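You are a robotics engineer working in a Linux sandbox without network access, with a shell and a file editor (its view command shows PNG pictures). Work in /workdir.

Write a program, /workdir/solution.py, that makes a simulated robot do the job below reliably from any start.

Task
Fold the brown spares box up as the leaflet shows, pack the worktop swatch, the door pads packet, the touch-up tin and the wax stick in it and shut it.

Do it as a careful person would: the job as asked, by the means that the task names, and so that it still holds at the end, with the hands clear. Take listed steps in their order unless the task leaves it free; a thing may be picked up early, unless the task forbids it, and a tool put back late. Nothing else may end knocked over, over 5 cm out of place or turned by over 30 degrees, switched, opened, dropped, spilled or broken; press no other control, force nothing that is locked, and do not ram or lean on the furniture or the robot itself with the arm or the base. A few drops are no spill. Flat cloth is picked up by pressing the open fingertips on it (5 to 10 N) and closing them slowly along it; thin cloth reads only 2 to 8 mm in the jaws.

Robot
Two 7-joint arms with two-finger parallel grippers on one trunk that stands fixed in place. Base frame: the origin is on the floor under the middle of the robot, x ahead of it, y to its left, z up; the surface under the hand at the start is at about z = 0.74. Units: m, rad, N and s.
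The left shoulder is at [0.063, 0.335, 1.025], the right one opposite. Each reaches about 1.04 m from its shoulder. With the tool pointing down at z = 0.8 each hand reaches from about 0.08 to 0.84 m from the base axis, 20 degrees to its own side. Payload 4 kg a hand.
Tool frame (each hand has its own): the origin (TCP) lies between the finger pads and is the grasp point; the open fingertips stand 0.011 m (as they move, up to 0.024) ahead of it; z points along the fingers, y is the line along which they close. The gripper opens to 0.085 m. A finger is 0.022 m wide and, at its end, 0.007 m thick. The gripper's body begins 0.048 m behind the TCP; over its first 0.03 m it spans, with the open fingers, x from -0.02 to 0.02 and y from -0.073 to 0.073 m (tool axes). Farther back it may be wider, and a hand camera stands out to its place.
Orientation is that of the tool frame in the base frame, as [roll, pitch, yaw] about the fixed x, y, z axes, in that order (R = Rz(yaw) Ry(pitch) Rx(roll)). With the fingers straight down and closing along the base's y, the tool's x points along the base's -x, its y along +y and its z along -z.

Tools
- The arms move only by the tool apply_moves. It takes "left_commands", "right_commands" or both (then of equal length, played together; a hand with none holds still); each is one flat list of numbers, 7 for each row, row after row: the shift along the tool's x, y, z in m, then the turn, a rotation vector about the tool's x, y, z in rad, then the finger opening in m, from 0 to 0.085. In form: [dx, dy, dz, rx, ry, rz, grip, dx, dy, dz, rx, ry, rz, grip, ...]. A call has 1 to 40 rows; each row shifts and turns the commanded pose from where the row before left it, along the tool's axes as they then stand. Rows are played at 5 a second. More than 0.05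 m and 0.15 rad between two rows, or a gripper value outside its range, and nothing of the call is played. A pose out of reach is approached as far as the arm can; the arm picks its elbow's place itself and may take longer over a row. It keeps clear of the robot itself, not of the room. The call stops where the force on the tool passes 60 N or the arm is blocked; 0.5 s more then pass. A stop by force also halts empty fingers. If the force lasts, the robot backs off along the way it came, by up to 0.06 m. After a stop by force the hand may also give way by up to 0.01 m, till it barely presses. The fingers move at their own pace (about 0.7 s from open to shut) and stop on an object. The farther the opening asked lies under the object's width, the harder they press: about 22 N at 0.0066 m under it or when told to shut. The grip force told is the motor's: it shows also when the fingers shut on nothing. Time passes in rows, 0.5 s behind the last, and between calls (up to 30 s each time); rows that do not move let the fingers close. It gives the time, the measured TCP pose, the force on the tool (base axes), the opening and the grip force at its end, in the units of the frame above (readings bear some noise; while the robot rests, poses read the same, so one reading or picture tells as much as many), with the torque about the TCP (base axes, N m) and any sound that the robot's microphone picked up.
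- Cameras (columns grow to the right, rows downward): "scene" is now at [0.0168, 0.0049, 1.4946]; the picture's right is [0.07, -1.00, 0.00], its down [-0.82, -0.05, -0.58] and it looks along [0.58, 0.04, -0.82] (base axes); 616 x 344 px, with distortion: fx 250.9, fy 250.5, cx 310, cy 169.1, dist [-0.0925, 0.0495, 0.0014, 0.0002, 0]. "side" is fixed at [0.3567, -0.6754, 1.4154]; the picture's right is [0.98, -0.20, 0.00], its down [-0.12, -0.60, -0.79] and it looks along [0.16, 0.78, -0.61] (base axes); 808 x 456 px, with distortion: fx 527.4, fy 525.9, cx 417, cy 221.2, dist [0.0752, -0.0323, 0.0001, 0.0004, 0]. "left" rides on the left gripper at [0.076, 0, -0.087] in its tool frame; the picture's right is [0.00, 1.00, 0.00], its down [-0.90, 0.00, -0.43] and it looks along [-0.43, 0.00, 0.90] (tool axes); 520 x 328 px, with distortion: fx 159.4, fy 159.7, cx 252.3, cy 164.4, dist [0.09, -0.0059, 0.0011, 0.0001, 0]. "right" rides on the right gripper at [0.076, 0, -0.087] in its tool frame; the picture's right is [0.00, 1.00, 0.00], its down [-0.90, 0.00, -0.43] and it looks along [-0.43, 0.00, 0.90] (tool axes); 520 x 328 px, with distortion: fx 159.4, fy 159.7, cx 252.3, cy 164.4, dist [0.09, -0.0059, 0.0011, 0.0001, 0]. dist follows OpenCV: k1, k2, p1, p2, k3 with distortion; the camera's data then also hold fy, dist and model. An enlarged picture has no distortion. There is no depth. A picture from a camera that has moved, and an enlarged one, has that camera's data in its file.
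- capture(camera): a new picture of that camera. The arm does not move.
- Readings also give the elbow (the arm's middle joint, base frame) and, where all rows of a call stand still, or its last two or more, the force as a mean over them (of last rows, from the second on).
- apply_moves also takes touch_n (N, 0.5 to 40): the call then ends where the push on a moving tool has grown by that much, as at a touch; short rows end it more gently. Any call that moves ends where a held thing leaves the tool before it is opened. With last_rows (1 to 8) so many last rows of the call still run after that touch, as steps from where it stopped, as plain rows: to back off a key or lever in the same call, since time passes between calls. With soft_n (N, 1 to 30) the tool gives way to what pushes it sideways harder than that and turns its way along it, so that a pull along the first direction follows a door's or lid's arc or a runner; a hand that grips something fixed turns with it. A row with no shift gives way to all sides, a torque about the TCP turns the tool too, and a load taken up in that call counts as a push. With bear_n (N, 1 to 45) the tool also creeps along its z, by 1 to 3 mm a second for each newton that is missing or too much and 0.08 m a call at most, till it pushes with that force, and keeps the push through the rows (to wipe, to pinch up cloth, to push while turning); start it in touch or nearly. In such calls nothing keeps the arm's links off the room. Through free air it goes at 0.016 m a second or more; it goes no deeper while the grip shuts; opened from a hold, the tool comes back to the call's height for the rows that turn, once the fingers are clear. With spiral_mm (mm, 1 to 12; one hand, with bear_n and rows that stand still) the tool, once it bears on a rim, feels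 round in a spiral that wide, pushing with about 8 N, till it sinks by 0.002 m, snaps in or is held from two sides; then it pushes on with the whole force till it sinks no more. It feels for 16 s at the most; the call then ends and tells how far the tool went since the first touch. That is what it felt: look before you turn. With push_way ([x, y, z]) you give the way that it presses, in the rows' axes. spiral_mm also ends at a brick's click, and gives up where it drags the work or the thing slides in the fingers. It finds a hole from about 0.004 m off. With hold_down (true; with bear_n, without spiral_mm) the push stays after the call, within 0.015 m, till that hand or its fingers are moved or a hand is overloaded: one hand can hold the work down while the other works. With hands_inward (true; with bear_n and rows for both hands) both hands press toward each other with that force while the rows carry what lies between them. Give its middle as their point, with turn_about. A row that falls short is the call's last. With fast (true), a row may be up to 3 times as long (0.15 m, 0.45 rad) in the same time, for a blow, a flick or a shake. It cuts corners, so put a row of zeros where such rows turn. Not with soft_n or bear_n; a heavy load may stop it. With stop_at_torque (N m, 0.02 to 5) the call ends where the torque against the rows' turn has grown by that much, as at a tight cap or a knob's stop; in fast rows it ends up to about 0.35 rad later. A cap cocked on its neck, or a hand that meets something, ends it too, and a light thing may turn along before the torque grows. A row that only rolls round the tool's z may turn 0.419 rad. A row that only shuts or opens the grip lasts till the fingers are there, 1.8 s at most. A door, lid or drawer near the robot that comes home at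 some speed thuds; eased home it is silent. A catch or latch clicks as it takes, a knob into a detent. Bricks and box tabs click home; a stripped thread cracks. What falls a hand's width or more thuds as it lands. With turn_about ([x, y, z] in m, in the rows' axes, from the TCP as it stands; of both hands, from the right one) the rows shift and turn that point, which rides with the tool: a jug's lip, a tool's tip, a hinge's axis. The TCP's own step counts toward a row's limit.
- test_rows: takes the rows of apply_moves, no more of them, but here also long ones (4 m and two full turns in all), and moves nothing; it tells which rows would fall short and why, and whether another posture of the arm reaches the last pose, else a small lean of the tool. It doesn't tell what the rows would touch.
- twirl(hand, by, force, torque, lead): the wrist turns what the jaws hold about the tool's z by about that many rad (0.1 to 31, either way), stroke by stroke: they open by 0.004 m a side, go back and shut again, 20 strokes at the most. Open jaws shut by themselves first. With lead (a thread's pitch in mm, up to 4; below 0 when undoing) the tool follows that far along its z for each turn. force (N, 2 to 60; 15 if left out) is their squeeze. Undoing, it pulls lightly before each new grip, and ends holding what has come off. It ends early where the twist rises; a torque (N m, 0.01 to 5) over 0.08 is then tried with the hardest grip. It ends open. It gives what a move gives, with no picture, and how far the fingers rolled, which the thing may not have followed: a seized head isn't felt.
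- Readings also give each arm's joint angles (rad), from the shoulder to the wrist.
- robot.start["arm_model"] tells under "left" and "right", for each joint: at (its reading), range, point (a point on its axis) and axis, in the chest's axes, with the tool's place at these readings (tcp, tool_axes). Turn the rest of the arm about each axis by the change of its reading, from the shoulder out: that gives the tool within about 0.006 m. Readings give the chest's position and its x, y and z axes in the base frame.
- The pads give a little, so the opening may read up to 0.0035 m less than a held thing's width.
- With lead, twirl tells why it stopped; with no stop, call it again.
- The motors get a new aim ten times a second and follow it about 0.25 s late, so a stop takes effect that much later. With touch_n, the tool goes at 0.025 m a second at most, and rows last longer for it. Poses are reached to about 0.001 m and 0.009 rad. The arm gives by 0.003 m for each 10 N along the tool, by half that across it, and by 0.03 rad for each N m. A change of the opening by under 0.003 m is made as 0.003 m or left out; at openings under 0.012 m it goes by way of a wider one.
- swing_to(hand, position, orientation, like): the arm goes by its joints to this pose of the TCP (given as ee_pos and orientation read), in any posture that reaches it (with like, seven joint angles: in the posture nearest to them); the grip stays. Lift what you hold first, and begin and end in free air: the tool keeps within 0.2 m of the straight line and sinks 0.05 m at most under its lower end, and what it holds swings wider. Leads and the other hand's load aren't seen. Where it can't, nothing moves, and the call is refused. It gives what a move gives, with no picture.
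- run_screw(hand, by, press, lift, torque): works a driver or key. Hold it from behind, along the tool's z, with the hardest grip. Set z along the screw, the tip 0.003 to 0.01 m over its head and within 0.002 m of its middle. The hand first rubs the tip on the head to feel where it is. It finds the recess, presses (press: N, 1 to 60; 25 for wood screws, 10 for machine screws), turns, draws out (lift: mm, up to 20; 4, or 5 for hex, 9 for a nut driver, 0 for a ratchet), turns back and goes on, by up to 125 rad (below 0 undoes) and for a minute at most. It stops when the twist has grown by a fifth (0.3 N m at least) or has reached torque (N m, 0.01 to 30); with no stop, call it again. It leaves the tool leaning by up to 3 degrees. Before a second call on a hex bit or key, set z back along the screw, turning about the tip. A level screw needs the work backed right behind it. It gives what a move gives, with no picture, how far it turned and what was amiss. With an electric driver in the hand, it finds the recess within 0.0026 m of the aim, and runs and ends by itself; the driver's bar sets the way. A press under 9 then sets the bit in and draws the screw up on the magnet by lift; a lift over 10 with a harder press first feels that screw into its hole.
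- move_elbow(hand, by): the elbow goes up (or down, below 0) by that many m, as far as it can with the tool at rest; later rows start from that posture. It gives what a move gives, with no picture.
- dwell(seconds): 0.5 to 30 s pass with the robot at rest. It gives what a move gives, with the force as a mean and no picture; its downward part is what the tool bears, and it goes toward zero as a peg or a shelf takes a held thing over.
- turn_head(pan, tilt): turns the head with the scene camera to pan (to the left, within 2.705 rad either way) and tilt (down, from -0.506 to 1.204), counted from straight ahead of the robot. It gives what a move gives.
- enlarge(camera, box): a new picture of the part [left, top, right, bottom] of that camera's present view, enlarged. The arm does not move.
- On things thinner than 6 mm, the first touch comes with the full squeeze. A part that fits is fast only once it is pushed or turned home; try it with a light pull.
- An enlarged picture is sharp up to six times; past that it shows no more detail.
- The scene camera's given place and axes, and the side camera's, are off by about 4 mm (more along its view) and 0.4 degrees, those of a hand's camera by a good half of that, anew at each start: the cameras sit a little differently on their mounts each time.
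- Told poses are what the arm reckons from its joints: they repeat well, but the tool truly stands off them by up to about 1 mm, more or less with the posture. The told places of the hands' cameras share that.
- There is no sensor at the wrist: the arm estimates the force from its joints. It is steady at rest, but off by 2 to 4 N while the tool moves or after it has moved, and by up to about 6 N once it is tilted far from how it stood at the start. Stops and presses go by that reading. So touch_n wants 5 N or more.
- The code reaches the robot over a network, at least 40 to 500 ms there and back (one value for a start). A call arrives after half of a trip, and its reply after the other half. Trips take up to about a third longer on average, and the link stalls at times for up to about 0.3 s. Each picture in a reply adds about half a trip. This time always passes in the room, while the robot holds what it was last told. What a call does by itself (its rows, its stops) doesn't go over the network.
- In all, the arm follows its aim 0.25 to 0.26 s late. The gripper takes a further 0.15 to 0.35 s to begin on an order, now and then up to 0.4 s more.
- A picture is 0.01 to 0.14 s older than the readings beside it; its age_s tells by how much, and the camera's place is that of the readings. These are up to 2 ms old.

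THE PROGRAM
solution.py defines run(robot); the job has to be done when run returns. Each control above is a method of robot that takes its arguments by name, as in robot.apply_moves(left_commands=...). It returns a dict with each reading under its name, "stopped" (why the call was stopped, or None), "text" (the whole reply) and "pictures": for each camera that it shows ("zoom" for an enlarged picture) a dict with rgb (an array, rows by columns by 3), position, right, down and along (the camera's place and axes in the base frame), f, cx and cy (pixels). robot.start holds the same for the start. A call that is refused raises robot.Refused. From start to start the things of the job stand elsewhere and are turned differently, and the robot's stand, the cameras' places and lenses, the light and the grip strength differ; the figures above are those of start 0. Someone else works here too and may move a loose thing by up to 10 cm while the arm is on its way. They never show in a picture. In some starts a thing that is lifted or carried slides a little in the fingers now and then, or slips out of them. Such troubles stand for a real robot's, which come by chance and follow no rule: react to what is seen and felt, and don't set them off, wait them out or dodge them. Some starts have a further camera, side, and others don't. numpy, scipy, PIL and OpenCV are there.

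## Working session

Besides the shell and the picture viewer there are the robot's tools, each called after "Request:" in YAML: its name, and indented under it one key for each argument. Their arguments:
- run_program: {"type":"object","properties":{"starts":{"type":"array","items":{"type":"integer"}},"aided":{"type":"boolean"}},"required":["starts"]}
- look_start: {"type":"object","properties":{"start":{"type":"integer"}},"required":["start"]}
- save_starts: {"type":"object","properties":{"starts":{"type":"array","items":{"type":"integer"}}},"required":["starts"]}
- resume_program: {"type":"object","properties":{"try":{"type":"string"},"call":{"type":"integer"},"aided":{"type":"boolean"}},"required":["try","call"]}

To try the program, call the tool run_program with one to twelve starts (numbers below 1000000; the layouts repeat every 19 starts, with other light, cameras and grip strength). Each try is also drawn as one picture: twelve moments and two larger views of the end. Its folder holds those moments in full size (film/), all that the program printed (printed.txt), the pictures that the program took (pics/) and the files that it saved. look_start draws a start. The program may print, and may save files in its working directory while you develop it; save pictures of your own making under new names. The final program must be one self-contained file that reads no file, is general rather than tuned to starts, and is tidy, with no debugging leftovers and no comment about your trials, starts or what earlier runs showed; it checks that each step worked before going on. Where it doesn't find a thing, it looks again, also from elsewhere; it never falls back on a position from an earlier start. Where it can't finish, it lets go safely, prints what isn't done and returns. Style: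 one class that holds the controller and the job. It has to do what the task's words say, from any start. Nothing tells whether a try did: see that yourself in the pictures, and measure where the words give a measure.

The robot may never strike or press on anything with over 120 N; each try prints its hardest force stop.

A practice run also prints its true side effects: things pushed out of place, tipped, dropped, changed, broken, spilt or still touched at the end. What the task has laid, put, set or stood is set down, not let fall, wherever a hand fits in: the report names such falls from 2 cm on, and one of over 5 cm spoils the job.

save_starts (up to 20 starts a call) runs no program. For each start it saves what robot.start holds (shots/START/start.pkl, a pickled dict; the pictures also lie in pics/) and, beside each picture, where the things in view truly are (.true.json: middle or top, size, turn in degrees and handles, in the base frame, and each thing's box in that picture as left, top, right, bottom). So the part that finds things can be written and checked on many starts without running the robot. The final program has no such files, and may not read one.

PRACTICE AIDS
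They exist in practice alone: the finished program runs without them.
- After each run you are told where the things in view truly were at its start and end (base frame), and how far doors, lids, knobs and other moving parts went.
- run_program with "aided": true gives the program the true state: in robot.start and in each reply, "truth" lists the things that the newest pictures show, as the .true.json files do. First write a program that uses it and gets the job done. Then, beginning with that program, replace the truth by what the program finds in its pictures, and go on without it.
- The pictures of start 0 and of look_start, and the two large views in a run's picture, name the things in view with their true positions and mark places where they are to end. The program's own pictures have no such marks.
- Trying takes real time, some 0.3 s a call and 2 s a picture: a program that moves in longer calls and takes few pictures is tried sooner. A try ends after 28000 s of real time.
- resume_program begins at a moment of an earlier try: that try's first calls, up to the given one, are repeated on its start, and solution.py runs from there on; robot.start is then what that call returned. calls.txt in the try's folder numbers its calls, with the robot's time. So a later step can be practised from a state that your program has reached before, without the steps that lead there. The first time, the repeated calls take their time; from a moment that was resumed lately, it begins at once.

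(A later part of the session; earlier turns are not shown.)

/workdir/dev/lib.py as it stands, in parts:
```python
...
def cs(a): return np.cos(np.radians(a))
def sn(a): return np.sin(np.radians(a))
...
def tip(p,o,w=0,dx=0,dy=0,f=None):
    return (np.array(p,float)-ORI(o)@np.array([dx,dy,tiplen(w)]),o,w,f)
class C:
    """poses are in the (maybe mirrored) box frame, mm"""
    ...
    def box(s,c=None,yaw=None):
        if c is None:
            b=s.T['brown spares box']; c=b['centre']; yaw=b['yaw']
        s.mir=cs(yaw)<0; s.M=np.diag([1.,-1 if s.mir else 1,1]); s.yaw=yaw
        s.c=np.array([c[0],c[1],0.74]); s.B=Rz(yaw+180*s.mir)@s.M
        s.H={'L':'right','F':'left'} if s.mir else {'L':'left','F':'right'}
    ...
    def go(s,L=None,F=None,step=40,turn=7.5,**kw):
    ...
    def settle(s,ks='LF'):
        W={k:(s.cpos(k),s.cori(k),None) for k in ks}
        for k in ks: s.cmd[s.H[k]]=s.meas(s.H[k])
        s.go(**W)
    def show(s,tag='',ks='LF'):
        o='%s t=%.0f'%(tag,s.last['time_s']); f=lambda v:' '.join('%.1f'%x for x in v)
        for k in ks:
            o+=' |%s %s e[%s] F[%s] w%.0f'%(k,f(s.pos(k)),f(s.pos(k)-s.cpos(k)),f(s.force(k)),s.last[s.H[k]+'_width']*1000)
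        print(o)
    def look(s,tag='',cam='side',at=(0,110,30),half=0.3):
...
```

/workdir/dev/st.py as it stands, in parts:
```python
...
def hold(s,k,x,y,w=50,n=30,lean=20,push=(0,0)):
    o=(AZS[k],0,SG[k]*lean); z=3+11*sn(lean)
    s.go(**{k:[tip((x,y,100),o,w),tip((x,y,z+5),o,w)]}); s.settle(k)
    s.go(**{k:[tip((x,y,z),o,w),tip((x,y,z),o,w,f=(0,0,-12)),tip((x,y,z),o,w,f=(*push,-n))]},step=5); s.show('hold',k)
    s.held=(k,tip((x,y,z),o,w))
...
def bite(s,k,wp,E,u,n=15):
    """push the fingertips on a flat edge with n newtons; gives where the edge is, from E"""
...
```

Request:
run_program:
  starts: [9,10,33]
  aided: true

```text
start 9: the program crashed; ended at 19 s after 6 calls; force stops 0; side effects: spares box is still touched; picture: runs/045_start9/film.png
truly, at the start (base frame, m): brown spares box middle [0.515, 0.031, 0.741], turned 179.0 degrees; worktop swatch middle [0.485, 0.404, 0.75], turned 103.0 degrees; brown spares box inside top [0.514, 0.029, 0.743], turned 179.0 degrees; door pads packet middle [0.656, -0.354, 0.75], turned -139.0 degrees; touch-up tin middle [0.686, 0.33, 0.753], turned -95.0 degrees; wax stick middle [0.787, 0.247, 0.749], turned 10.0 degrees; brown spares box right back ear middle [0.393, -0.079, 0.741], turned to 0.0 degrees (shut 90.0, open 0.0); brown spares box back wall middle [0.512, -0.083, 0.741], turned to -0.0 degrees (shut 90.0, open 0.0); brown spares box right lid wing middle [0.4, -0.193, 0.741], turned to 0.0 degrees (shut 90.0, open 0.0); brown spares box lid middle [0.509, -0.192, 0.741], turned to 0.0 degrees (shut 90.0, open 0.0); brown spares box right side middle [0.395, 0.034, 0.741], turned to 0.0 degrees (shut 90.0, open 0.0); brown spares box inner wall middle [0.519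, 0.207, 0.741], turned to -0.0 degrees (shut 90.0, open 0.0); brown spares box left back ear middle [0.631, -0.085, 0.741], turned to 0.0 degrees (shut 90.0, open 0.0); brown spares box wall top middle [0.518, 0.176, 0.741], turned to -0.0 degrees (shut 90.0, open 0.0); brown spares box left lid wing middle [0.617, -0.198, 0.741], turned to 0.0 degrees (shut 90.0, open 0.0); brown spares box lid flap middle [0.506, -0.297, 0.741], turned to 0.0 degrees (shut 90.0, open 0.0)
truly, at the end (base frame, m): brown spares box middle [0.515, 0.031, 0.741], turned 179.0 degrees; worktop swatch middle [0.485, 0.404, 0.75], turned 103.0 degrees; brown spares box inside top [0.515, 0.029, 0.743], turned 179.0 degrees; door pads packet middle [0.656, -0.354, 0.75], turned -139.0 degrees; touch-up tin middle [0.686, 0.33, 0.753], turned -95.0 degrees; wax stick middle [0.787, 0.247, 0.749], turned 10.0 degrees; brown spares box back wall middle [0.512, -0.083, 0.742], turned to 0.0 degrees (shut 90.0, open 0.0); brown spares box right side middle [0.396, 0.034, 0.742], turned to 0.0 degrees (shut 90.0, open 0.0); brown spares box right back ear middle [0.393, -0.079, 0.742], turned to 0.0 degrees (shut 90.0, open 0.0); brown spares box left front ear middle [0.637, 0.141, 0.742], turned to 0.0 degrees (shut 90.0, open 0.0); brown spares box left side middle [0.634, 0.028, 0.742], turned to 0.0 degrees (shut 90.0, open 0.0); brown spares box left back ear middle [0.631, -0.084, 0.742], turned to 0.0 degrees (shut 90.0, open 0.0); brown spares box front wall middle [0.518, 0.145, 0.742], turned to 0.0 degrees (shut 90.0, open 0.0); brown spares box lid middle [0.509, -0.192, 0.742], turned to -0.1 degrees (shut 90.0, open 0.0); brown spares box right front ear middle [0.399, 0.146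, 0.742], turned to 0.0 degrees (shut 90.0, open 0.0); brown spares box right lid wing middle [0.401, -0.193, 0.742], turned to 0.0 degrees (shut 90.0, open 0.0)
truly, parts that move: brown spares box right back ear turns from 90 (shut) to 0 (open) degrees: 0 at the start, 0 to 0 on the way, 0 at the end; brown spares box back wall turns from 90 (shut) to 0 (open) degrees: -0 at the start, -0 to -0 on the way, 0 at the end; brown spares box right lid wing turns from 90 (shut) to 0 (open) degrees: 0 at the start, 0 to 0 on the way, 0 at the end; brown spares box lid turns from 90 (shut) to 0 (open) degrees: 0 at the start, -0.1 to 0 on the way, -0.1 at the end; brown spares box right side turns from 90 (shut) to 0 (open) degrees: 0 at the start, 0 to 0 on the way, 0 at the end; brown spares box inner wall turns from 90 (shut) to 0 (open) degrees: -0 at the start, -0 to -0 on the way, -0 at the end; brown spares box left back ear turns from 90 (shut) to 0 (open) degrees: 0 at the start, 0 to 0 on the way, 0 at the end; brown spares box wall top turns from 90 (shut) to 0 (open) degrees: -0 at the start, -0 to -0 on the way, 0 at the end
hold t=16 |L -21.0 52.2 25.0 e[2.6 -4.3 17.3] F[-1.7 -2.0 28.5] w52
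   ! left hand out of reach, approached as far as the arm can: row 2 (row 2: joint 1 at its end (1 is at the shoulder); short by 0.003 m and 0.0 rad)
Traceback (most recent call last):
  File "solution.py", line 295, in run
    sides(s)
    ~~~~~^^^
  File "solution.py", line 182, in sides
    hold(s,'L',-20*sx,45,push=(3*sx,0)); crease(s,'F',(sx*91.6,-10),(sx,0),55,152,(0,-35)); up(s,'L')
                                         ~~~~~~^^^^^^^^^^^^^^^^^^^^^^^^^^^^^^^^^^^^^^^^^^^
  File "solution.py", line 171, in crease
    du=bite(s,k,wp,E,u); hinge=hinge+u*du
  File "solution.py", line 152, in bite
    s.go(**{k:[wp(E+14,100),wp(E+14,8)]}); s.settle(k)
    ~~~~^^^^^^^^^^^^^^^^^^^^^^^^^^^^^^^^^
  File "solution.py", line 81, in go
    if 'out of reach' in r['text']: raise RuntimeError('reach')
                                    ^^^^^^^^^^^^^^^^^^^^^^^^^^^
RuntimeError: reach

start 10: the program ran to its end; ended at 522 s after 245 calls; force stops 0; side effects: none; picture: runs/045_start10/film.png
truly, at the start (base frame, m): brown spares box middle [0.525, 0.056, 0.741], turned 179.0 degrees; worktop swatch middle [0.807, 0.258, 0.75], turned -91.0 degrees; brown spares box inside top [0.525, 0.055, 0.743], turned 179.0 degrees; door pads packet middle [0.513, -0.407, 0.75], turned 58.0 degrees; touch-up tin middle [0.704, 0.335, 0.753], turned 13.0 degrees; wax stick middle [0.674, 0.462, 0.749], turned 27.0 degrees; brown spares box inner wall middle [0.529, 0.232, 0.741], turned to -0.0 degrees (shut 90.0, open 0.0); brown spares box right back ear middle [0.403, -0.053, 0.741], turned to 0.0 degrees (shut 90.0, open 0.0); brown spares box back wall middle [0.522, -0.058, 0.741], turned to -0.0 degrees (shut 90.0, open 0.0); brown spares box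 wall top middle [0.528, 0.201, 0.741], turned to -0.0 degrees (shut 90.0, open 0.0); brown spares box right lid wing middle [0.411, -0.168, 0.741], turned to 0.0 degrees (shut 90.0, open 0.0); brown spares box lid middle [0.52, -0.167, 0.741], turned to 0.0 degrees (shut 90.0, open 0.0); brown spares box front wall middle [0.528, 0.171, 0.741], turned to -0.0 degrees (shut 90.0, open 0.0); brown spares box right side middle [0.406, 0.059, 0.741], turned to -0.0 degrees (shut 90.0, open 0.0); brown spares box right front ear middle [0.409, 0.172, 0.741], turned to -0.0 degrees (shut 90.0, open 0.0); brown spares box left back ear middle [0.641, -0.059, 0.741], turned to 0.0 degrees (shut 90.0, open 0.0)
truly, at the end (base frame, m): brown spares box middle [0.534, 0.06, 0.742], turned 180.0 degrees; worktop swatch middle [0.807, 0.258, 0.75], turned -91.0 degrees; brown spares box inside top [0.534, 0.058, 0.743], turned 180.0 degrees; door pads packet middle [0.513, -0.407, 0.75], turned 58.0 degrees; touch-up tin middle [0.704, 0.335, 0.753], turned 13.0 degrees; wax stick middle [0.674, 0.462, 0.749], turned 27.0 degrees; brown spares box wall top middle [0.534, 0.144, 0.797], turned to 81.9 degrees (shut 90.0, open 0.0); brown spares box front wall middle [0.534, 0.147, 0.769], turned to 89.5 degrees (shut 90.0, open 0.0); brown spares box inner wall middle [0.534, 0.14, 0.77], turned to 97.3 degrees (shut 90.0, open 0.0); brown spares box lid flap middle [0.534, 0.136, 0.767], turned to 87.9 degrees (shut 90.0, open 0.0); brown spares box left front ear middle [0.596, 0.144, 0.769], turned to 89.6 degrees (shut 90.0, open 0.0); brown spares box right front ear middle [0.471, 0.144, 0.769], turned to 89.6 degrees (shut 90.0, open 0.0); brown spares box back wall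 middle [0.533, -0.026, 0.769], turned to 90.0 degrees (shut 90.0, open 0.0); brown spares box right back ear middle [0.471, -0.023, 0.769], turned to 89.6 degrees (shut 90.0, open 0.0); brown spares box left back ear middle [0.596, -0.023, 0.769], turned to 89.6 degrees (shut 90.0, open 0.0); brown spares box lid middle [0.534, 0.055, 0.793], turned to 92.3 degrees (shut 90.0, open 0.0)
truly, parts that move: brown spares box inner wall turns from 90 (shut) to 0 (open) degrees: -0 at the start, -0 to 118.1 on the way, 97.3 at the end; brown spares box right back ear turns from 90 (shut) to 0 (open) degrees: 0 at the start, -40.3 to 158.6 on the way, 89.6 at the end; brown spares box back wall turns from 90 (shut) to 0 (open) degrees: -0 at the start, -0.2 to 90.5 on the way, 90 at the end; brown spares box wall top turns from 90 (shut) to 0 (open) degrees: -0 at the start, -0 to 82 on the way, 81.9 at the end; brown spares box right lid wing turns from 90 (shut) to 0 (open) degrees: 0 at the start, 0 to 164.3 on the way, 94.6 at the end; brown spares box lid turns from 90 (shut) to 0 (open) degrees: 0 at the start, -0.4 to 92.3 on the way, 92.3 at the end; brown spares box front wall turns from 90 (shut) to 0 (open) degrees: -0 at the start, -0 to 92.5 on the way, 89.5 at the end; brown spares box right side turns from 90 (shut) to 0 (open) degrees: -0 at the start, -0 to 149.9 on the way, 89.5 at the end
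 FLAP=66 FRONT=90 INNER=97 TOP=82 far_be=90 far_fe=90 lid=69 nr_be=90 nr_fe=90
flap 68 84 t=459 |L -0.8 92.9 79.2 e[4.5 0.2 13.2] F[0.4 3.1 17.6] w0 |F 0.0 -101.3 107.3 e[0.5 -3.0 0.5] F[1.2 -3.0 6.1] w0
  LOOK  [-0.02 -2.    1.  ] 0 t0 BACK=90 FLAP=86 FRONT=90 INNER=97 TOP=82 far_be=90 far_fe=90 lid=70 nr_be=90 nr_fe=90
flap 69 98 t=461 |L -0.6 93.7 79.2 e[4.7 1.0 13.2] F[0.3 4.3 17.6] w0 |F 0.5 -95.2 102.3 e[0.8 -3.4 0.3] F[0.8 -6.7 5.6] w0
  LOOK  [-0.02 -2.    1.  ] 0 t0 BACK=89 FLAP=104 FRONT=90 INNER=97 TOP=82 far_be=90 far_fe=90 lid=72 nr_be=90 nr_fe=90
flap 72 100 t=462 |L -0.5 93.6 79.1 e[4.8 0.9 13.1] F[0.6 4.1 17.5] w0 |F 0.3 -95.6 93.8 e[0.5 -3.4 0.0] F[1.4 -4.3 6.2] w0
  LOOK  [ 0.98 -2.01  1.  ] 0 t0 BACK=89 FLAP=107 FRONT=90 INNER=97 TOP=82 far_be=90 far_fe=90 lid=75 nr_be=90 nr_fe=90
flap 76 99 t=464 |L -0.5 93.3 79.0 e[4.8 0.6 13.0] F[0.9 3.5 17.0] w0 |F 0.1 -97.1 83.1 e[0.3 -3.2 0.3] F[1.6 -3.3 5.7] w0
  LOOK  [ 0.98 -2.01  1.  ] 0 t0 BACK=89 FLAP=107 FRONT=90 INNER=97 TOP=82 far_be=90 far_fe=90 lid=79 nr_be=90 nr_fe=90
flap 79 96 t=466 |L -0.5 93.3 79.0 e[4.8 0.6 13.0] F[1.0 3.4 17.0] w0 |F 0.3 -97.6 80.7 e[0.5 -1.8 6.3] F[0.1 -2.2 16.0] w0
  LOOK  [ 0.98 -2.01  1.  ] 0 t0 BACK=90 FLAP=106 FRONT=90 INNER=97 TOP=82 far_be=90 far_fe=90 lid=80 nr_be=90 nr_fe=90
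off t=471 |L -0.4 86.9 80.3 e[4.8 0.0 13.9] F[-2.4 3.6 19.1] w0 |F 0.6 -115.3 153.8 e[0.6 -1.2 0.2] F[-0.9 -0.3 0.5] w0
  LOOK  [ 0.97 -3.01  1.  ] 0 t0 BACK=90 FLAP=97 FRONT=90 INNER=97 TOP=82 far_be=91 far_wing=98 lid=80 nr_be=91 nr_wing=95
l90 t=477 |L -0.6 86.4 80.1 e[4.7 -0.5 13.7] F[-1.9 2.7 18.2] w0 |F -0.3 -51.6 80.8 e[0.3 -1.3 0.6] F[1.2 -0.2 4.1] w0
  LOOK  [ 0.97 -3.01  1.  ] 0 t0 BACK=90 FLAP=90 FRONT=90 INNER=97 TOP=82 far_be=90 far_fe=90 lid=90 nr_be=90 nr_fe=90
l90 t=479 |L -0.4 82.5 80.6 e[3.8 0.4 11.4] F[-0.1 4.7 16.9] w0 |F -1.6 -52.5 76.3 e[1.6 -1.0 3.6] F[1.6 2.0 9.8] w0
  LOOK  [ 0.97 -3.01  1.  ] 0 t0 BACK=90 FLAP=88 FRONT=90 INNER=97 TOP=82 far_be=90 far_fe=90 lid=92 nr_be=90 nr_fe=90
  LOOK  [ 0.97 -3.01  1.  ] 0 t0 FLAP=88 FRONT=90 INNER=97 TOP=82 far_fe=90 far_wing=98 lid=92 nr_fe=90 nr_side=90 nr_wing=95
rel t=490 |L 0.5 203.5 173.9 e[0.5 -0.7 0.3] F[0.1 -0.1 -0.6] w0 |F 1.0 -162.9 183.9 e[1.0 -2.9 -0.1] F[-0.2 1.1 0.0] w0
  LOOK  [ 0.97 -3.01  2.  ] 0 t0 BACK=90 FLAP=88 FRONT=90 INNER=97 TOP=82 far_be=90 far_fe=90 lid=92 nr_be=90 nr_fe=90
  LOOK  [ 0.97 -3.01  2.  ] 0 t0 BACK=90 FLAP=88 FRONT=90 INNER=97 TOP=82 far_be=90 far_fe=90 lid=92 nr_be=90 nr_fe=90

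start 33: the program ran to its end; ended at 602 s after 253 calls; force stops 1, the hardest at 66 N; side effects: none; picture: runs/045_start33/film.png
truly, at the start (base frame, m): brown spares box middle [0.471, 0.035, 0.741], turned -176.0 degrees; worktop swatch middle [0.468, 0.37, 0.75], turned -162.0 degrees; brown spares box inside top [0.471, 0.033, 0.743], turned -176.0 degrees; door pads packet middle [0.54, -0.441, 0.75], turned -119.0 degrees; touch-up tin middle [0.597, 0.271, 0.753], turned -119.0 degrees; wax stick middle [0.755, 0.199, 0.749], turned 65.0 degrees; brown spares box back wall middle [0.478, -0.079, 0.741], turned to -0.0 degrees (shut 90.0, open 0.0); brown spares box inner wall middle [0.46, 0.21, 0.741], turned to -0.0 degrees (shut 90.0, open 0.0); brown spares box right back ear middle [0.359, -0.085, 0.741], turned to 0.0 degrees (shut 90.0, open 0.0); brown spares box lid middle [0.485, -0.188, 0.741], turned to 0.0 degrees (shut 90.0, open 0.0); brown spares box wall top middle [0.462, 0.18, 0.741], turned to -0.0 degrees (shut 90.0, open 0.0); brown spares box right lid wing middle [0.377, -0.198, 0.741], turned to 0.0 degrees (shut 90.0, open 0.0); brown spares box left back ear middle [0.597, -0.07, 0.741], turned to 0.0 degrees (shut 90.0, open 0.0); brown spares box front wall middle [0.464, 0.149, 0.741], turned to -0.0 degrees (shut 90.0, open 0.0); brown spares box right side middle [0.352, 0.027, 0.741], turned to -0.0 degrees (shut 90.0, open 0.0); brown spares box left front ear middle [0.583, 0.155, 0.741], turned to -0.0 degrees (shut 90.0, open 0.0)
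truly, at the end (base frame, m): brown spares box middle [0.486, 0.154, 0.741], turned 175.0 degrees; worktop swatch middle [0.468, 0.37, 0.75], turned -162.0 degrees; brown spares box inside top [0.486, 0.152, 0.743], turned 175.0 degrees; door pads packet middle [0.54, -0.441, 0.75], turned -119.0 degrees; touch-up tin middle [0.602, 0.312, 0.753], turned -106.0 degrees; wax stick middle [0.755, 0.199, 0.749], turned 65.0 degrees; brown spares box lid flap middle [0.464, -0.102, 0.888], turned to 52.2 degrees (shut 90.0, open 0.0); brown spares box inner wall middle [0.494, 0.249, 0.807], turned to 34.8 degrees (shut 90.0, open 0.0); brown spares box wall top middle [0.496, 0.272, 0.788], turned to 57.1 degrees (shut 90.0, open 0.0); brown spares box lid middle [0.469, -0.045, 0.81], turned to 30.2 degrees (shut 90.0, open 0.0); brown spares box left lid wing middle [0.554, -0.04, 0.828], turned to 98.3 degrees (shut 90.0, open 0.0); brown spares box right front ear middle [0.429, 0.243, 0.771], turned to 88.2 degrees (shut 90.0, open 0.0); brown spares box front wall middle [0.494, 0.257, 0.763], turned to 52.4 degrees (shut 90.0, open 0.0); brown spares box right side middle [0.393, 0.161, 0.769], turned to 86.3 degrees (shut 90.0, open 0.0); brown spares box right lid wing middle [0.385, -0.026, 0.828], turned to 95.6 degrees (shut 90.0, open 0.0); brown spares box right back ear middle [0.414, 0.071, 0.771], turned to 80.8 degrees (shut 90.0, open 0.0)
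truly, parts that move: brown spares box back wall turns from 90 (shut) to 0 (open) degrees: -0 at the start, -0.1 to 69.9 on the way, 13 at the end; brown spares box inner wall turns from 90 (shut) to 0 (open) degrees: -0 at the start, -0 to 62.9 on the way, 34.8 at the end; brown spares box right back ear turns from 90 (shut) to 0 (open) degrees: 0 at the start, -39.2 to 157.2 on the way, 80.8 at the end; brown spares box lid turns from 90 (shut) to 0 (open) degrees: 0 at the start, 0 to 66.9 on the way, 30.2 at the end; brown spares box wall top turns from 90 (shut) to 0 (open) degrees: -0 at the start, -0 to 97.8 on the way, 57.1 at the end; brown spares box right lid wing turns from 90 (shut) to 0 (open) degrees: 0 at the start, 0 to 165 on the way, 95.6 at the end; brown spares box left back ear turns from 90 (shut) to 0 (open) degrees: 0 at the start, 0 to 0.1 on the way, 0.1 at the end; brown spares box front wall turns from 90 (shut) to 0 (open) degrees: -0 at the start, -0 to 95.9 on the way, 52.4 at the end
fe=88 nr_side=86 nr_wing=96
flap 68 84 t=534 |L -4.7 92.2 67.5 e[0.2 -0.1 0.1] F[0.1 -0.8 -1.0] w0 |F 0.7 -98.8 106.6 e[1.2 -0.4 -0.4] F[2.3 -1.1 1.9] w0
  LOOK  [  7.44 -88.74   2.  ] 5 t0 BACK=32 FRONT=53 INNER=35 TOP=57 far_wing=98 lid=45 nr_be=81 nr_fe=88 nr_side=86 nr_wing=96
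flap 69 98 t=536 |L -4.7 92.2 67.5 e[0.2 -0.1 0.1] F[0.0 -0.8 -0.8] w0 |F 0.4 -92.0 102.3 e[0.6 -0.2 0.1] F[2.1 -1.9 1.5] w0
  LOOK  [  7.44 -88.74   2.  ] 5 t0 BACK=32 FRONT=53 INNER=35 TOP=57 far_wing=98 lid=45 nr_be=81 nr_fe=88 nr_side=86 nr_wing=96
flap 72 100 t=538 |L -4.7 92.2 67.5 e[0.2 -0.1 0.1] F[0.0 -0.7 -0.7] w0 |F 0.4 -91.6 93.1 e[0.5 0.6 -0.8] F[0.9 -1.2 1.0] w0
  LOOK  [  7.44 -88.74   2.  ] 5 t0 BACK=32 FRONT=53 INNER=35 TOP=57 far_wing=98 lid=45 nr_be=81 nr_fe=88 nr_side=86 nr_wing=96
flap 76 99 t=540 |L -4.7 92.2 67.5 e[0.2 -0.1 0.1] F[0.2 -0.8 -0.8] w0 |F 0.6 -93.9 82.2 e[0.7 0.0 -0.7] F[2.0 0.8 1.8] w0
  LOOK  [  7.44 -88.74   2.  ] 5 t0 BACK=32 FRONT=53 INNER=35 TOP=57 far_wing=98 lid=45 nr_be=81 nr_fe=88 nr_side=86 nr_wing=96
flap 79 96 t=542 |L -4.7 92.2 67.5 e[0.2 -0.1 0.1] F[0.1 -0.8 -0.9] w0 |F 0.8 -95.8 74.5 e[0.9 -0.0 -0.1] F[1.2 -0.9 1.2] w0
  LOOK  [  7.44 -88.74   2.  ] 5 t0 BACK=32 FRONT=53 INNER=35 TOP=57 far_wing=98 lid=45 nr_be=81 nr_fe=88 nr_side=86 nr_wing=96
off t=549 |L -5.8 86.4 68.6 e[-0.9 0.0 0.8] F[0.7 -0.1 -2.5] w0 |F 1.4 -114.5 153.1 e[1.4 -0.3 -0.5] F[1.6 -0.1 -0.3] w0
  LOOK  [   9.44 -108.66    2.  ] 7 t0 BACK=34 FLAP=52 INNER=35 TOP=57 far_wing=98 lid=46 nr_be=81 nr_side=86 nr_wing=96
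l90 t=555 |L -5.8 86.3 68.7 e[-0.9 -0.1 1.0] F[0.4 0.0 -2.9] w0 |F -0.1 -51.2 79.9 e[0.4 -0.8 -0.4] F[1.1 -0.2 0.4] w0
  LOOK  [   9.54 -110.66    2.  ] 7 t0 BACK=33 FLAP=52 INNER=35 far_wing=98 lid=46 nr_be=81 nr_side=86 nr_wing=96
l90 t=558 |L -4.2 82.7 70.5 e[-0.3 0.9 0.2] F[0.5 -1.1 -0.7] w0 |F -2.3 -51.6 72.9 e[0.4 0.2 -0.5] F[1.2 -1.5 -0.2] w0
  LOOK  [   9.69 -113.66    2.  ] 8 t0 BACK=35 FLAP=52 INNER=35 far_wing=98 lid=50 nr_be=81 nr_side=86 nr_wing=96
  LOOK  [   9.74 -114.66    1.  ] 8 t0 BACK=13 FLAP=52 INNER=35 far_wing=98 lid=30 nr_be=81 nr_side=86 nr_wing=96
rel t=570 |L -0.3 203.4 174.5 e[-0.3 -0.7 0.9] F[0.4 -1.7 -0.5] w0 |F 0.7 -160.8 182.4 e[0.7 -0.8 -1.6] F[1.7 -0.1 -1.4] w0
  LOOK  [   9.74 -114.66    1.  ] 8 t0 FLAP=52 FRONT=52 INNER=35 TOP=57 far_wing=98 lid=30 nr_be=81 nr_fe=88 nr_side=86 nr_wing=96
  LOOK  [   9.74 -114.66    1.  ] 8 t0 FLAP=52 FRONT=52 INNER=35 TOP=57 far_wing=98 lid=30 nr_be=81 nr_fe=88 nr_side=86 nr_wing=96
```

```bash
cd /workdir; cat > dev/p.sh <<'E'
#!/bin/bash
# p.sh run from to : compact print
sed -n "${2:-1},${3:-60}p" runs/$1/printed.txt | sed -e 's/  LOOK */   >/' -e 's/\.[0-9]* / /g' -e 's/  */ /g' | cut -c1-${4:-175}
E
chmod +x dev/p.sh; dev/p.sh 045_start33 1 62; echo; dev/p.sh 045_start10 1 22 | grep '>'
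```

```text
hold t=18 |L -20 51 25 e[3 -4 16.8] F[-1 -3 27.4] w52
bite t=27 |L -21 52 25 e[2 -4 16.6] F[-2 -2 29.3] w52 |F 155 -12 24 e[11 -1 5.0] F[16 1 0.3] w0
broke du=-2 t=30 |L -21 52 25 e[2 -4 16.6] F[-2 -2 29.2] w52 |F 137 -9 49 e[-0 0 0.1] F[1 0 -1.4] w0
 >[-3 0 1 ] 0 t0 
 >rel [-3 0 1 ] 0 t0 
over t=45 |L -21 51 25 e[1 -4 16.6] F[-2 -2 29.5] w52 |F 58 -44 39 e[-0 0 -1.5] F[1 -1 2.6] w0
 >held [-3 -0 1 ] -1 t0 
 >rel [-3 -0 1 ] -1 t0 
hold t=63 |L 19 51 24 e[7 -4 18.5] F[2 -1 31.1] w53
bite t=73 |L 22 53 24 e[10 -2 18.0] F[6 -0 26.6] w53 |F -148 -11 24 e[-9 -1 -0.8] F[-16 -2 1.4] w0
broke du=-8 t=76 |L 22 53 24 e[11 -2 18.2] F[6 -1 26.4] w53 |F -131 -9 54 e[0 0 0.1] F[0 -0 -0.7] w0
 >[7 1 1 ] 2 t0 nr_side=1
 >rel [7 1 1 ] 1 t0 nr_side=1
over t=90 |L 23 53 24 e[11 -2 18.1] F[7 -1 26.3] w53 |F -57 -44 49 e[-2 1 5.9] F[-9 0 14.2] w0
 >held [8 0 1 ] 2 t0 nr_be=-39 nr_fe=-39 nr_side=150
 >rel [8 0 1 ] 2 t0 nr_be=-18 nr_fe=-18 nr_side=86
 >rel [0 2 2 ] 1 t0 nr_be=-18 nr_fe=83 nr_side=84
 >rel [-0 -2 2 ] -1 t0 nr_be=81 nr_fe=83 nr_side=84
 >rel [0 0 2.] 0 t0 nr_be=81
 >rel [0 0 2.] 0 t0 nr_be=81 nr_fe=83
hold t=182 |L -1 43 19 e[4 -4 16.9] F[-2 -2 28.7] w74
bite t=188 |L -0 44 19 e[5 -3 16.7] F[-2 -0 28.6] w74 |F 0 -211 24 e[0 -8 0.4] F[1 -15 0.0] w0
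20 du=-1 t=192 |L -1 46 19 e[4 -2 16.5] F[-1 0 27.6] w74 |F 0 -193 68 e[0 -4 1.9] F[0 -10 1.9] w0
 >[0 2 1 ] 0 t0 FRONT=3 INNER=15 TOP=27 nr_be=81 nr_fe=83 nr_side=84
 >rel [0 2 1 ] 0 t0 INNER=3 TOP=10 nr_be=81 nr_fe=83 nr_side=84
24 t=204 |L -1 46 19 e[4 -2 16.5] F[-1 0 27.8] w74 |F 0 -165 95 e[0 -1 1.5] F[1 -4 0.4] w0
 >[0 3 1 ] 0 t0 FRONT=30 INNER=14 TOP=28 nr_be=81 nr_fe=83 nr_side=84
64 t=209 |L -1 46 19 e[4 -2 16.5] F[-1 0 27.6] w74 |F 0 -98 123 e[0 0 1.3] F[0 -3 1.9] w0
 >[0 3 1 ] 0 t0 FRONT=76 INNER=9 TOP=22 nr_be=81 nr_fe=87 nr_side=83
twist t=212 |L -1 46 19 e[4 -2 16.5] F[-1 0 27.7] w74 |F 0 -98 123 e[0 0 1.8] F[1 -1 -1.1] w0
 >[0 3 1 ] 0 t0 FRONT=78 INNER=6 TOP=18 nr_be=81 nr_fe=88 nr_side=83
65 t=217 |L -1 46 19 e[4 -2 16.5] F[-1 0 27.7] w74 |F -0 -47 103 e[0 -0 2.2] F[-0 -3 2.3] w0
 >[0 3 1 ] 0 t0 FRONT=96 INNER=13 TOP=42 nr_be=81 nr_fe=142 nr_side=81
84 t=219 |L -0 46 19 e[4 -2 16.5] F[-0 1 27.2] w74 |F -0 -40 91 e[0 1 4.9] F[-0 -2 6.4] w0
 >[0 3 1 ] 0 t0 FRONT=95 INNER=13 TOP=61 nr_be=81 nr_fe=122 nr_side=79
open t=223 |L -1 46 19 e[4 -2 16.6] F[-1 0 27.8] w74 |F 0 -70 88 e[0 2 4.0] F[0 1 5.5] w60
 >[0 3 1 ] 0 t0 FRONT=94 INNER=12 TOP=63 nr_be=81 nr_fe=121 nr_side=80
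112 t=227 |L -1 46 19 e[4 -2 16.6] F[-0 -0 27.3] w74 |F 0 -65 70 e[0 5 19.3] F[-4 -0 34.3] w54
 >[0 3 1 ] 0 t0 FRONT=94 INNER=34 TOP=52 nr_be=81 nr_fe=122 nr_side=82
135 t=229 |L -1 46 19 e[4 -2 16.6] F[-0 -0 27.1] w74 |F 0 -61 67 e[0 11 23.6] F[-7 5 39.4] w58
 >[0 2 1 ] 0 t0 FRONT=93 INNER=57 TOP=37 nr_be=81 nr_fe=120 nr_side=83
165 t=234 |L -0 45 18 e[5 -2 16.2] F[-1 0 31.1] w74 |F 2 -72 40 e[2 4 9.4] F[-1 4 16.9] w52
 >[0 2 1 ] 0 t0 FRONT=85 INNER=57 TOP=48 nr_be=81 nr_fe=106 nr_side=86
lean t=237 |L -0 45 18 e[5 -3 16.2] F[-0 0 31.2] w75 |F 14 -77 47 e[6 2 7.6] F[6 5 12.0] w48
 >[0 2 1 ] 0 t0 FRONT=83 INNER=52 TOP=73 nr_be=81 nr_fe=89 nr_side=91
 !! 
p38 t=246 |F 14 -77 46 e[0 0 0.0] F[1 7 36.7] w48
 >[0 2 1 ] 0 t0 FRONT=83 INNER=45 TOP=77 nr_be=81 nr_fe=89 nr_side=91
 !! 
p38 t=254 |F 14 -76 45 e[0 0 0.0] F[1 8 36.8] w48
 >[0 2 1 ] 0 t0 FRONT=85 INNER=44 TOP=82 nr_be=81 nr_fe=89 nr_side=91
 !! 
p45 t=257 |F 14 -74 44 e[0 0 0.0] F[0 9 42.4] w48
 >[0 2 1 ] 0 t0 FRONT=87 INNER=50 TOP=85 nr_be=81 nr_fe=90 nr_side=91
 !! 
p45 t=265 |F 13 -73 34 e[0 0 0.0] F[2 12 44.5] w53
 >[0 1 1 ] 0 t0 FRONT=89 INNER=62 TOP=98 nr_be=81 nr_fe=90 nr_side=91
 !! 
p45 t=272 |F 13 -73 33 e[0 0 0.0] F[2 12 44.8] w53
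 >[0 1 1 ] 0 t0 FRONT=89 INNER=62 TOP=98 nr_be=81 nr_fe=90 nr_side=91
 !! 
p45 t=280 |F 13 -73 33 e[0 0 0.0] F[2 12 45.1] w53

 >[-4 -0 1 ] -1 t0 far_side=30
 >rel [-4 -0 1 ] -1 t0 far_side=9
 >held [-4 -0 1 ] -1 t0 far_be=-38 far_fe=-38 far_side=149
 >rel [-4 -0 1 ] -1 t0 far_be=-16 far_fe=-16 far_side=85
 >[9 3 1.] 2 t0 far_be=-16 far_fe=-16 far_side=85 nr_side=32
 >rel [9 3 1.] 2 t0 far_be=-16 far_fe=-16 far_side=85 nr_side=11
 >held [9 3 1.] 2 t0 far_be=-16 far_side=85 nr_be=-40 nr_fe=-40 nr_side=150
 >rel [9 3 1.] 2 t0 far_be=-16 far_fe=-16 far_side=85 nr_be=-18 nr_fe=-18 nr_side=85
 >rel [1 0 2 ] 1 t0 far_fe=-16 nr_be=-18 nr_fe=82 nr_side=84
 >rel [-0 -1 2 ] -1 t0 far_be=-16 nr_be=81 nr_fe=82 nr_side=84
 >rel [-1 -0 2 ] 1 t0 far_be=82 far_fe=-16 far_side=84 nr_be=81
 >rel [0 0 2.] -1 t0 far_be=82 far_fe=81 far_side=84 nr_be=81 nr_fe=82
```

```bash
cd /workdir
head -3 runs/045_start33/printed.txt; head -12 runs/045_start33/calls.txt; grep -m3 -A1 ^bite runs/045_start10/printed.txt runs/043_start14/printed.txt | cut -c1-200
cat > dev/e18.py <<'E'
def run(robot):
    s=C(robot); s.box()
    s.go(L=(None,90,50),F=(None,180,0))
    s.go(L=tip((0,60,130),(90,0,20),50),F=tip((100,-130,130),(180,0,0),0))
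    hold(s,'L',-20,45,push=(3,0))
    k='F'; L=55; hinge=np.array([91.6,-10]); u=np.array([1.,0]); az=180
    def wp(x,z,n=0,v=0,lean=0): return tip((*(hinge+u*x),z),(az,*(u*lean)),0,f=(*(-n*u),v))
    def edge(a,n): return wp(L*cs(a)+11,L*sn(a),n*cs(a),min(3,a/4)-n*sn(a)*0.5)
    E=66
    s.go(F=[wp(E+14,100),wp(E+14,8)]); s.settle('F')
    for z in (3,2,1,0,-1,-2,-4,-6):
        s.go(F=[wp(E+14,z)]*2,step=3); s.show('z%d'%z,'F')
    du=bite(s,k,wp,E,u); hinge=hinge+u*du
    for a in (1,2,3,4,6,8,10,12,16,20):
        s.go(F=[edge(a,14)],step=5); s.show('a%d'%a,'F'); s.look()
E
cat dev/lib.py dev/st.py dev/e18.py > solution.py
```

```text
hold t=18 |L -20.0 51.4 25.5 e[3.4 -4.6 16.8] F[-1.6 -3.6 27.4] w52
bite t=27 |L -21.1 52.0 25.3 e[2.3 -4.0 16.6] F[-2.3 -2.4 29.3] w52 |F 155.0 -12.0 24.6 e[11.0 -1.9 5.0] F[16.5 1.4 0.3] w0
broke du=-2.6 t=30 |L -21.2 52.0 25.3 e[2.2 -4.1 16.6] F[-2.0 -2.5 29.2] w52 |F 137.2 -9.6 49.9 e[-0.7 0.5 0.1] F[1.5 0.2 -1.4] w0
1 8.7 s apply_moves
2 11.2 s apply_moves
3 13.4 s apply_moves
4 15.0 s apply_moves
5 16.0 s apply_moves
6 18.1 s apply_moves
7 20.3 s apply_moves
8 21.4 s apply_moves
9 25.2 s apply_moves
10 27.0 s apply_moves
11 29.6 s apply_moves
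12 30.0 s enlarge
runs/045_start10/printed.txt:bite t=28 |L -21.9 52.7 24.4 e[1.8 -4.1 17.5] F[-3.5 -0.3 27.1] w53 |F 154.8 -10.8 24.3 e[11.3 -0.7 5.3] F[12.8 0.9 6.9] w0
runs/045_start10/printed.txt-broke du=-2.8 t=31 |L -22.6 52.8 24.5 e[1.1 -4.0 17.6] F[-4.7 -0.2 27.7] w53 |F 145.9 -12.4 51.5 e[8.2 -2.4 2.2] F[11.9 0.1 1.1] w0
--
runs/045_start10/printed.txt:bite t=71 |L 22.0 55.0 23.8 e[10.6 -1.7 19.3] F[2.1 -1.3 25.2] w54 |F -148.3 -11.5 24.6 e[-9.3 -1.4 -1.0] F[-17.2 -2.3 3.9] w0
runs/045_start10/printed.txt-broke du=-9.3 t=73 |L 22.7 55.4 23.8 e[11.3 -1.3 19.3] F[3.2 -0.9 24.9] w54 |F -138.4 -12.0 54.0 e[-6.9 -1.9 -0.5] F[-12.7 -2.8 1.7] w0
--
runs/045_start10/printed.txt:bite t=180 |L -1.3 46.0 18.3 e[4.8 -3.1 17.7] F[-2.0 1.1 25.8] w74 |F 0.1 -208.5 24.1 e[0.3 -9.6 0.4] F[0.2 -13.7 3.9] w0
runs/045_start10/printed.txt-20 du=-4.0 t=184 |L -1.2 46.4 18.2 e[4.8 -2.7 17.6] F[-2.1 1.6 25.8] w75 |F 0.1 -193.2 68.1 e[0.2 -6.2 1.3] F[-1.1 -11.7 5.0] w0
--
runs/043_start14/printed.txt:bite t=21 |L -20.6 52.6 25.6 e[2.8 -3.4 16.9] F[-3.6 -1.2 31.6] w53 |F 156.2 -10.4 24.0 e[9.7 -0.3 4.4] F[13.1 1.9 1.4] w0
runs/043_start14/printed.txt-broke du=-1.4 t=24 |L -21.7 52.9 25.6 e[1.7 -3.1 16.9] F[-4.5 -1.0 31.9] w52 |F 147.2 -11.5 52.3 e[8.0 -1.4 2.5] F[11.2 -1.4 -0.5] w0
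--
runs/043_start14/printed.txt:bite t=62 |L 21.5 54.1 24.8 e[9.8 -1.9 18.4] F[3.5 -0.2 25.9] w54 |F -148.2 -12.2 24.4 e[-9.6 -2.0 -0.7] F[-14.0 -2.6 3.1] w0
runs/043_start14/printed.txt-broke du=-9.4 t=64 |L 22.1 54.2 24.7 e[10.4 -1.7 18.3] F[4.3 0.1 25.1] w54 |F -138.8 -12.4 53.6 e[-7.4 -2.3 -0.5] F[-10.6 -0.7 2.2] w0
--
runs/043_start14/printed.txt:bite t=168 |L -0.6 46.7 18.9 e[5.2 -1.7 16.4] F[-2.3 0.6 27.9] w75 |F -0.1 -208.0 23.9 e[0.1 -9.0 -0.2] F[0.8 -14.0 1.1] w0
runs/043_start14/printed.txt-20 du=-4.5 t=172 |L -0.6 47.1 19.6 e[5.1 -1.3 17.1] F[-1.9 1.5 25.9] w73 |F 0.1 -190.9 67.9 e[0.2 -4.3 0.9] F[-0.3 -6.9 2.5] w0
```

Request:
run_program:
  starts: [33]
  aided: true

```text
start 33: the program ran to its end; ended at 55 s after 39 calls; force stops 0; side effects: spares box is still touched; picture: runs/046_start33/film.png
truly, at the start (base frame, m): brown spares box middle [0.471, 0.035, 0.741], turned -176.0 degrees; worktop swatch middle [0.468, 0.37, 0.75], turned -162.0 degrees; brown spares box inside top [0.471, 0.033, 0.743], turned -176.0 degrees; door pads packet middle [0.54, -0.441, 0.75], turned -119.0 degrees; touch-up tin middle [0.597, 0.271, 0.753], turned -119.0 degrees; wax stick middle [0.755, 0.199, 0.749], turned 65.0 degrees; brown spares box back wall middle [0.478, -0.079, 0.741], turned to -0.0 degrees (shut 90.0, open 0.0); brown spares box inner wall middle [0.46, 0.21, 0.741], turned to -0.0 degrees (shut 90.0, open 0.0); brown spares box right back ear middle [0.359, -0.085, 0.741], turned to 0.0 degrees (shut 90.0, open 0.0); brown spares box lid middle [0.485, -0.188, 0.741], turned to 0.0 degrees (shut 90.0, open 0.0); brown spares box wall top middle [0.462, 0.18, 0.741], turned to -0.0 degrees (shut 90.0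, open 0.0); brown spares box right lid wing middle [0.377, -0.198, 0.741], turned to 0.0 degrees (shut 90.0, open 0.0); brown spares box left back ear middle [0.597, -0.07, 0.741], turned to 0.0 degrees (shut 90.0, open 0.0); brown spares box front wall middle [0.464, 0.149, 0.741], turned to -0.0 degrees (shut 90.0, open 0.0); brown spares box right side middle [0.352, 0.027, 0.741], turned to -0.0 degrees (shut 90.0, open 0.0); brown spares box left front ear middle [0.583, 0.155, 0.741], turned to -0.0 degrees (shut 90.0, open 0.0)
truly, at the end (base frame, m): brown spares box middle [0.467, 0.035, 0.741], turned -175.0 degrees; worktop swatch middle [0.468, 0.37, 0.75], turned -162.0 degrees; brown spares box inside top [0.468, 0.033, 0.743], turned -175.0 degrees; door pads packet middle [0.54, -0.441, 0.75], turned -119.0 degrees; touch-up tin middle [0.597, 0.271, 0.753], turned -119.0 degrees; wax stick middle [0.755, 0.199, 0.749], turned 65.0 degrees; brown spares box left side middle [0.586, 0.044, 0.742], turned to 0.1 degrees (shut 90.0, open 0.0); brown spares box back wall middle [0.477, -0.079, 0.742], turned to 0.0 degrees (shut 90.0, open 0.0); brown spares box left front ear middle [0.577, 0.156, 0.742], turned to 0.0 degrees (shut 90.0, open 0.0); brown spares box right side middle [0.349, 0.025, 0.742], turned to 0.0 degrees (shut 90.0, open 0.0); brown spares box right back ear middle [0.358, -0.087, 0.742], turned to 0.0 degrees (shut 90.0, open 0.0); brown spares box left back ear middle [0.595, -0.068, 0.742], turned to 0.0 degrees (shut 90.0, open 0.0); brown spares box front wall middle [0.458, 0.149, 0.742], turned to 0.0 degrees (shut 90.0, open 0.0); brown spares box lid middle [0.485, -0.188, 0.742], turned to -0.0 degrees (shut 90.0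, open 0.0); brown spares box right front ear middle [0.34, 0.137, 0.742], turned to 0.0 degrees (shut 90.0, open 0.0); brown spares box right lid wing middle [0.378, -0.2, 0.742], turned to 0.0 degrees (shut 90.0, open 0.0)
truly, parts that move: brown spares box back wall turns from 90 (shut) to 0 (open) degrees: -0 at the start, -0 to -0 on the way, 0 at the end; brown spares box inner wall turns from 90 (shut) to 0 (open) degrees: -0 at the start, -0 to -0 on the way, -0 at the end; brown spares box right back ear turns from 90 (shut) to 0 (open) degrees: 0 at the start, 0 to 0 on the way, 0 at the end; brown spares box lid turns from 90 (shut) to 0 (open) degrees: 0 at the start, 0 to 0 on the way, -0 at the end; brown spares box wall top turns from 90 (shut) to 0 (open) degrees: -0 at the start, -0 to -0 on the way, -0 at the end; brown spares box right lid wing turns from 90 (shut) to 0 (open) degrees: 0 at the start, 0 to 0 on the way, 0 at the end; brown spares box left back ear turns from 90 (shut) to 0 (open) degrees: 0 at the start, 0 to 0 on the way, 0 at the end; brown spares box front wall turns from 90 (shut) to 0 (open) degrees: -0 at the start, -0 to -0 on the way, 0 at the end
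hold t=18 |L -20.2 52.3 24.9 e[3.2 -3.7 16.2] F[-1.3 -2.5 27.8] w52
z3 t=24 |F 171.3 -10.4 27.3 e[-0.3 -0.4 0.3] F[1.7 -0.3 0.6] w0
z2 t=25 |F 171.3 -10.6 26.0 e[-0.2 -0.6 0.0] F[0.4 0.0 -0.4] w0
z1 t=26 |F 171.1 -10.5 25.5 e[-0.5 -0.5 0.5] F[1.0 0.3 -0.3] w0
z0 t=27 |F 171.4 -10.3 23.7 e[-0.2 -0.3 -0.3] F[0.2 0.8 1.1] w0
z-1 t=28 |F 171.3 -10.3 23.7 e[-0.3 -0.3 0.7] F[0.5 0.5 2.1] w0
z-2 t=30 |F 171.3 -10.3 23.7 e[-0.3 -0.3 1.7] F[0.3 0.2 4.1] w0
z-4 t=31 |F 171.3 -10.3 23.7 e[-0.3 -0.3 3.7] F[-0.8 -0.5 7.0] w0
z-6 t=32 |F 171.3 -10.3 23.7 e[-0.3 -0.3 5.7] F[-1.8 -1.0 9.7] w0
bite t=39 |L -20.7 52.4 25.0 e[2.7 -3.6 16.3] F[-3.2 -2.2 29.3] w52 |F 156.7 -11.7 24.5 e[10.1 -1.6 4.9] F[15.9 0.1 2.6] w0
a1 t=40 |F 155.7 -12.3 24.0 e[9.1 -2.3 2.4] F[14.9 -1.0 -0.1] w0
  LOOK  [-2.   -0.14  1.  ] 0 t0 
a2 t=42 |F 155.3 -12.4 25.3 e[8.7 -2.4 2.6] F[14.4 -0.5 -0.6] w0
  LOOK  [-2.   -0.14  1.  ] 0 t0 far_side=1
a3 t=43 |F 155.0 -12.8 26.2 e[8.3 -2.9 2.5] F[14.1 -0.5 -1.2] w0
  LOOK  [-2.   -0.14  1.  ] 0 t0 far_side=2
a4 t=45 |F 154.8 -12.7 27.3 e[8.1 -2.8 2.5] F[13.3 -0.7 -1.2] w0
  LOOK  [-2.99 -0.21  1.  ] -1 t0 far_side=3
a6 t=46 |F 154.3 -12.9 28.9 e[7.7 -3.0 2.0] F[13.3 -1.4 -1.9] w0
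  LOOK  [-2.99 -0.21  1.  ] -1 t0 far_side=5
a8 t=48 |F 154.0 -12.8 30.8 e[7.5 -2.9 1.8] F[12.9 -0.4 -2.2] w0
  LOOK  [-2.99 -0.21  1.  ] -1 t0 far_side=7
a10 t=49 |F 153.7 -13.0 32.5 e[7.4 -3.2 1.4] F[11.9 -2.4 -3.0] w0
  LOOK  [-2.99 -0.21  1.  ] -1 t0 far_side=9
a12 t=51 |F 153.3 -12.8 34.4 e[7.3 -3.1 1.2] F[12.5 -1.0 -2.6] w0
  LOOK  [-2.99 -0.21  1.  ] -1 t0 far_side=11
a16 t=52 |F 152.3 -12.9 37.6 e[7.1 -3.1 0.9] F[13.2 -0.8 -2.3] w0
  LOOK  [-2.99 -0.21  1.  ] -1 t0 far_side=14
a20 t=54 |F 143.4 -10.2 39.8 e[-0.7 -0.3 -0.2] F[1.1 -0.9 -0.9] w0
  LOOK  [-3.99 -0.28  1.  ] -1 t0
```

```bash
cd /workdir
python3 - <<'E'
import pickle,numpy as np
st=pickle.load(open('/workdir/shots/9/start.pkl','rb'))
for h in ('left','right'):
    m=st['arm_model'][h]
    print(h,{k:v for k,v in m.items() if k!='joints'} if isinstance(m,dict) else '')
    for j in m['joints']: print('  ',j)
print(st['left_joint angles'],st['right_joint angles'])
E
cat dev/fitk.py | head -30
```

```text
left {'at': [2.17974, -0.83479, 1.36048, 1.62717, 0.82048, 1.68756, 2.34904], 'range': [[-3.05433, 3.05433], [-2.19911, 2.19911], [-3.05433, 3.05433], [0.03491, 2.53073], [-3.05433, 3.05433], [-2.04204, 2.04204], [-3.05433, 3.05433]], 'point': [[0.06, 0.33, -0.1284], [0.0644, 0.3269, 0.0], [0.1588, 0.4512, 0.1412], [0.2445, 0.5764, 0.2871], [0.3863, 0.4262, 0.316], [0.46, 0.3511, 0.3284], [0.4602, 0.3513, 0.1609]], 'axis': [[0.0, 0.0, -1.0], [0.8202, -0.5721, 0.0], [0.424, 0.6079, 0.6714], [0.5469, 0.4191, -0.7248], [0.6969, -0.7077, 0.1166], [0.7123, 0.7018, 0.0025], [0.0018, 0.0017, -1.0]], 'slides': [False, False, False, False, False, False, False], 'tcp': [0.4604, 0.3515, 0.0189], 'tool_axes': [[-1.0, 0.0002, -0.0018], [0.0002, 1.0, 0.0017], [0.0018, 0.0017, -1.0]]}
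import json,numpy as np,glob
from scipy.spatial.transform import Rotation as Rot
from scipy.optimize import nnls
np.set_printoptions(precision=2,suppress=True,linewidth=200)
J=json.load(open(glob.glob('runs/029_start14/**/comp.json',recursive=True)[0])); m=J['m']
def fk(h,q):
    a=m[h]; R=np.eye(3); t=np.zeros(3); P=[];A=[]
    for i in range(7):
        p=R@a['point'][i]+t; ax=R@a['axis'][i]; ax/=np.linalg.norm(ax); P.append(p);A.append(ax)
        Q=Rot.from_rotvec(ax*(q[i]-a['at'][i])).as_matrix(); R=Q@R; t=Q@(t-p)+p
    tcp=R@a['tcp']+t
    return tcp,np.vstack([np.cross(A,tcp-np.array(P)).T,np.array(A).T])
rows=[];rhs=[];S=[]
for d in J['D']:
    if d is None: ref=None; continue
    if ref is None: ref=d; continue
    tcp,Jc=fk(d['h'],d['q']); W=np.r_[np.subtract(d['F'],ref['F']),np.subtract(d['T'],ref['T'])]
    tau=Jc.T@W; e=np.r_[d['e'],d['er']]; w=np.r_[1,1,1,.1,.1,.1]
    rows.append(Jc*tau*w[:,None]); rhs.append(e*w); S.append((d,W,Jc,tau,e,np.subtract(d['q'],ref['q'])))
c,_=nnls(np.vstack(rows),np.hstack(rhs)); print('1/k',c*1000,1/np.maximum(c,1e-9))
for d,W,Jc,tau,e,dq in S[:12]+S[24:36]:
    print(d['h'][0],'F',W[:3].round(0),'T',W[3:].round(1),'e',e[:3]*1000,'er',np.degrees(e[3:]),'model',(Jc@(c*tau))[:3]*1000)
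for d,W,Jc,tau,e,dq in S[::6]:
    print(np.array(d['p']),((Jc*c)@Jc.T)[:3,:3].ravel()*1000)Traceback (most recent call last):
  File "<stdin>", line 6, in <module>
KeyError: 'joints'
```

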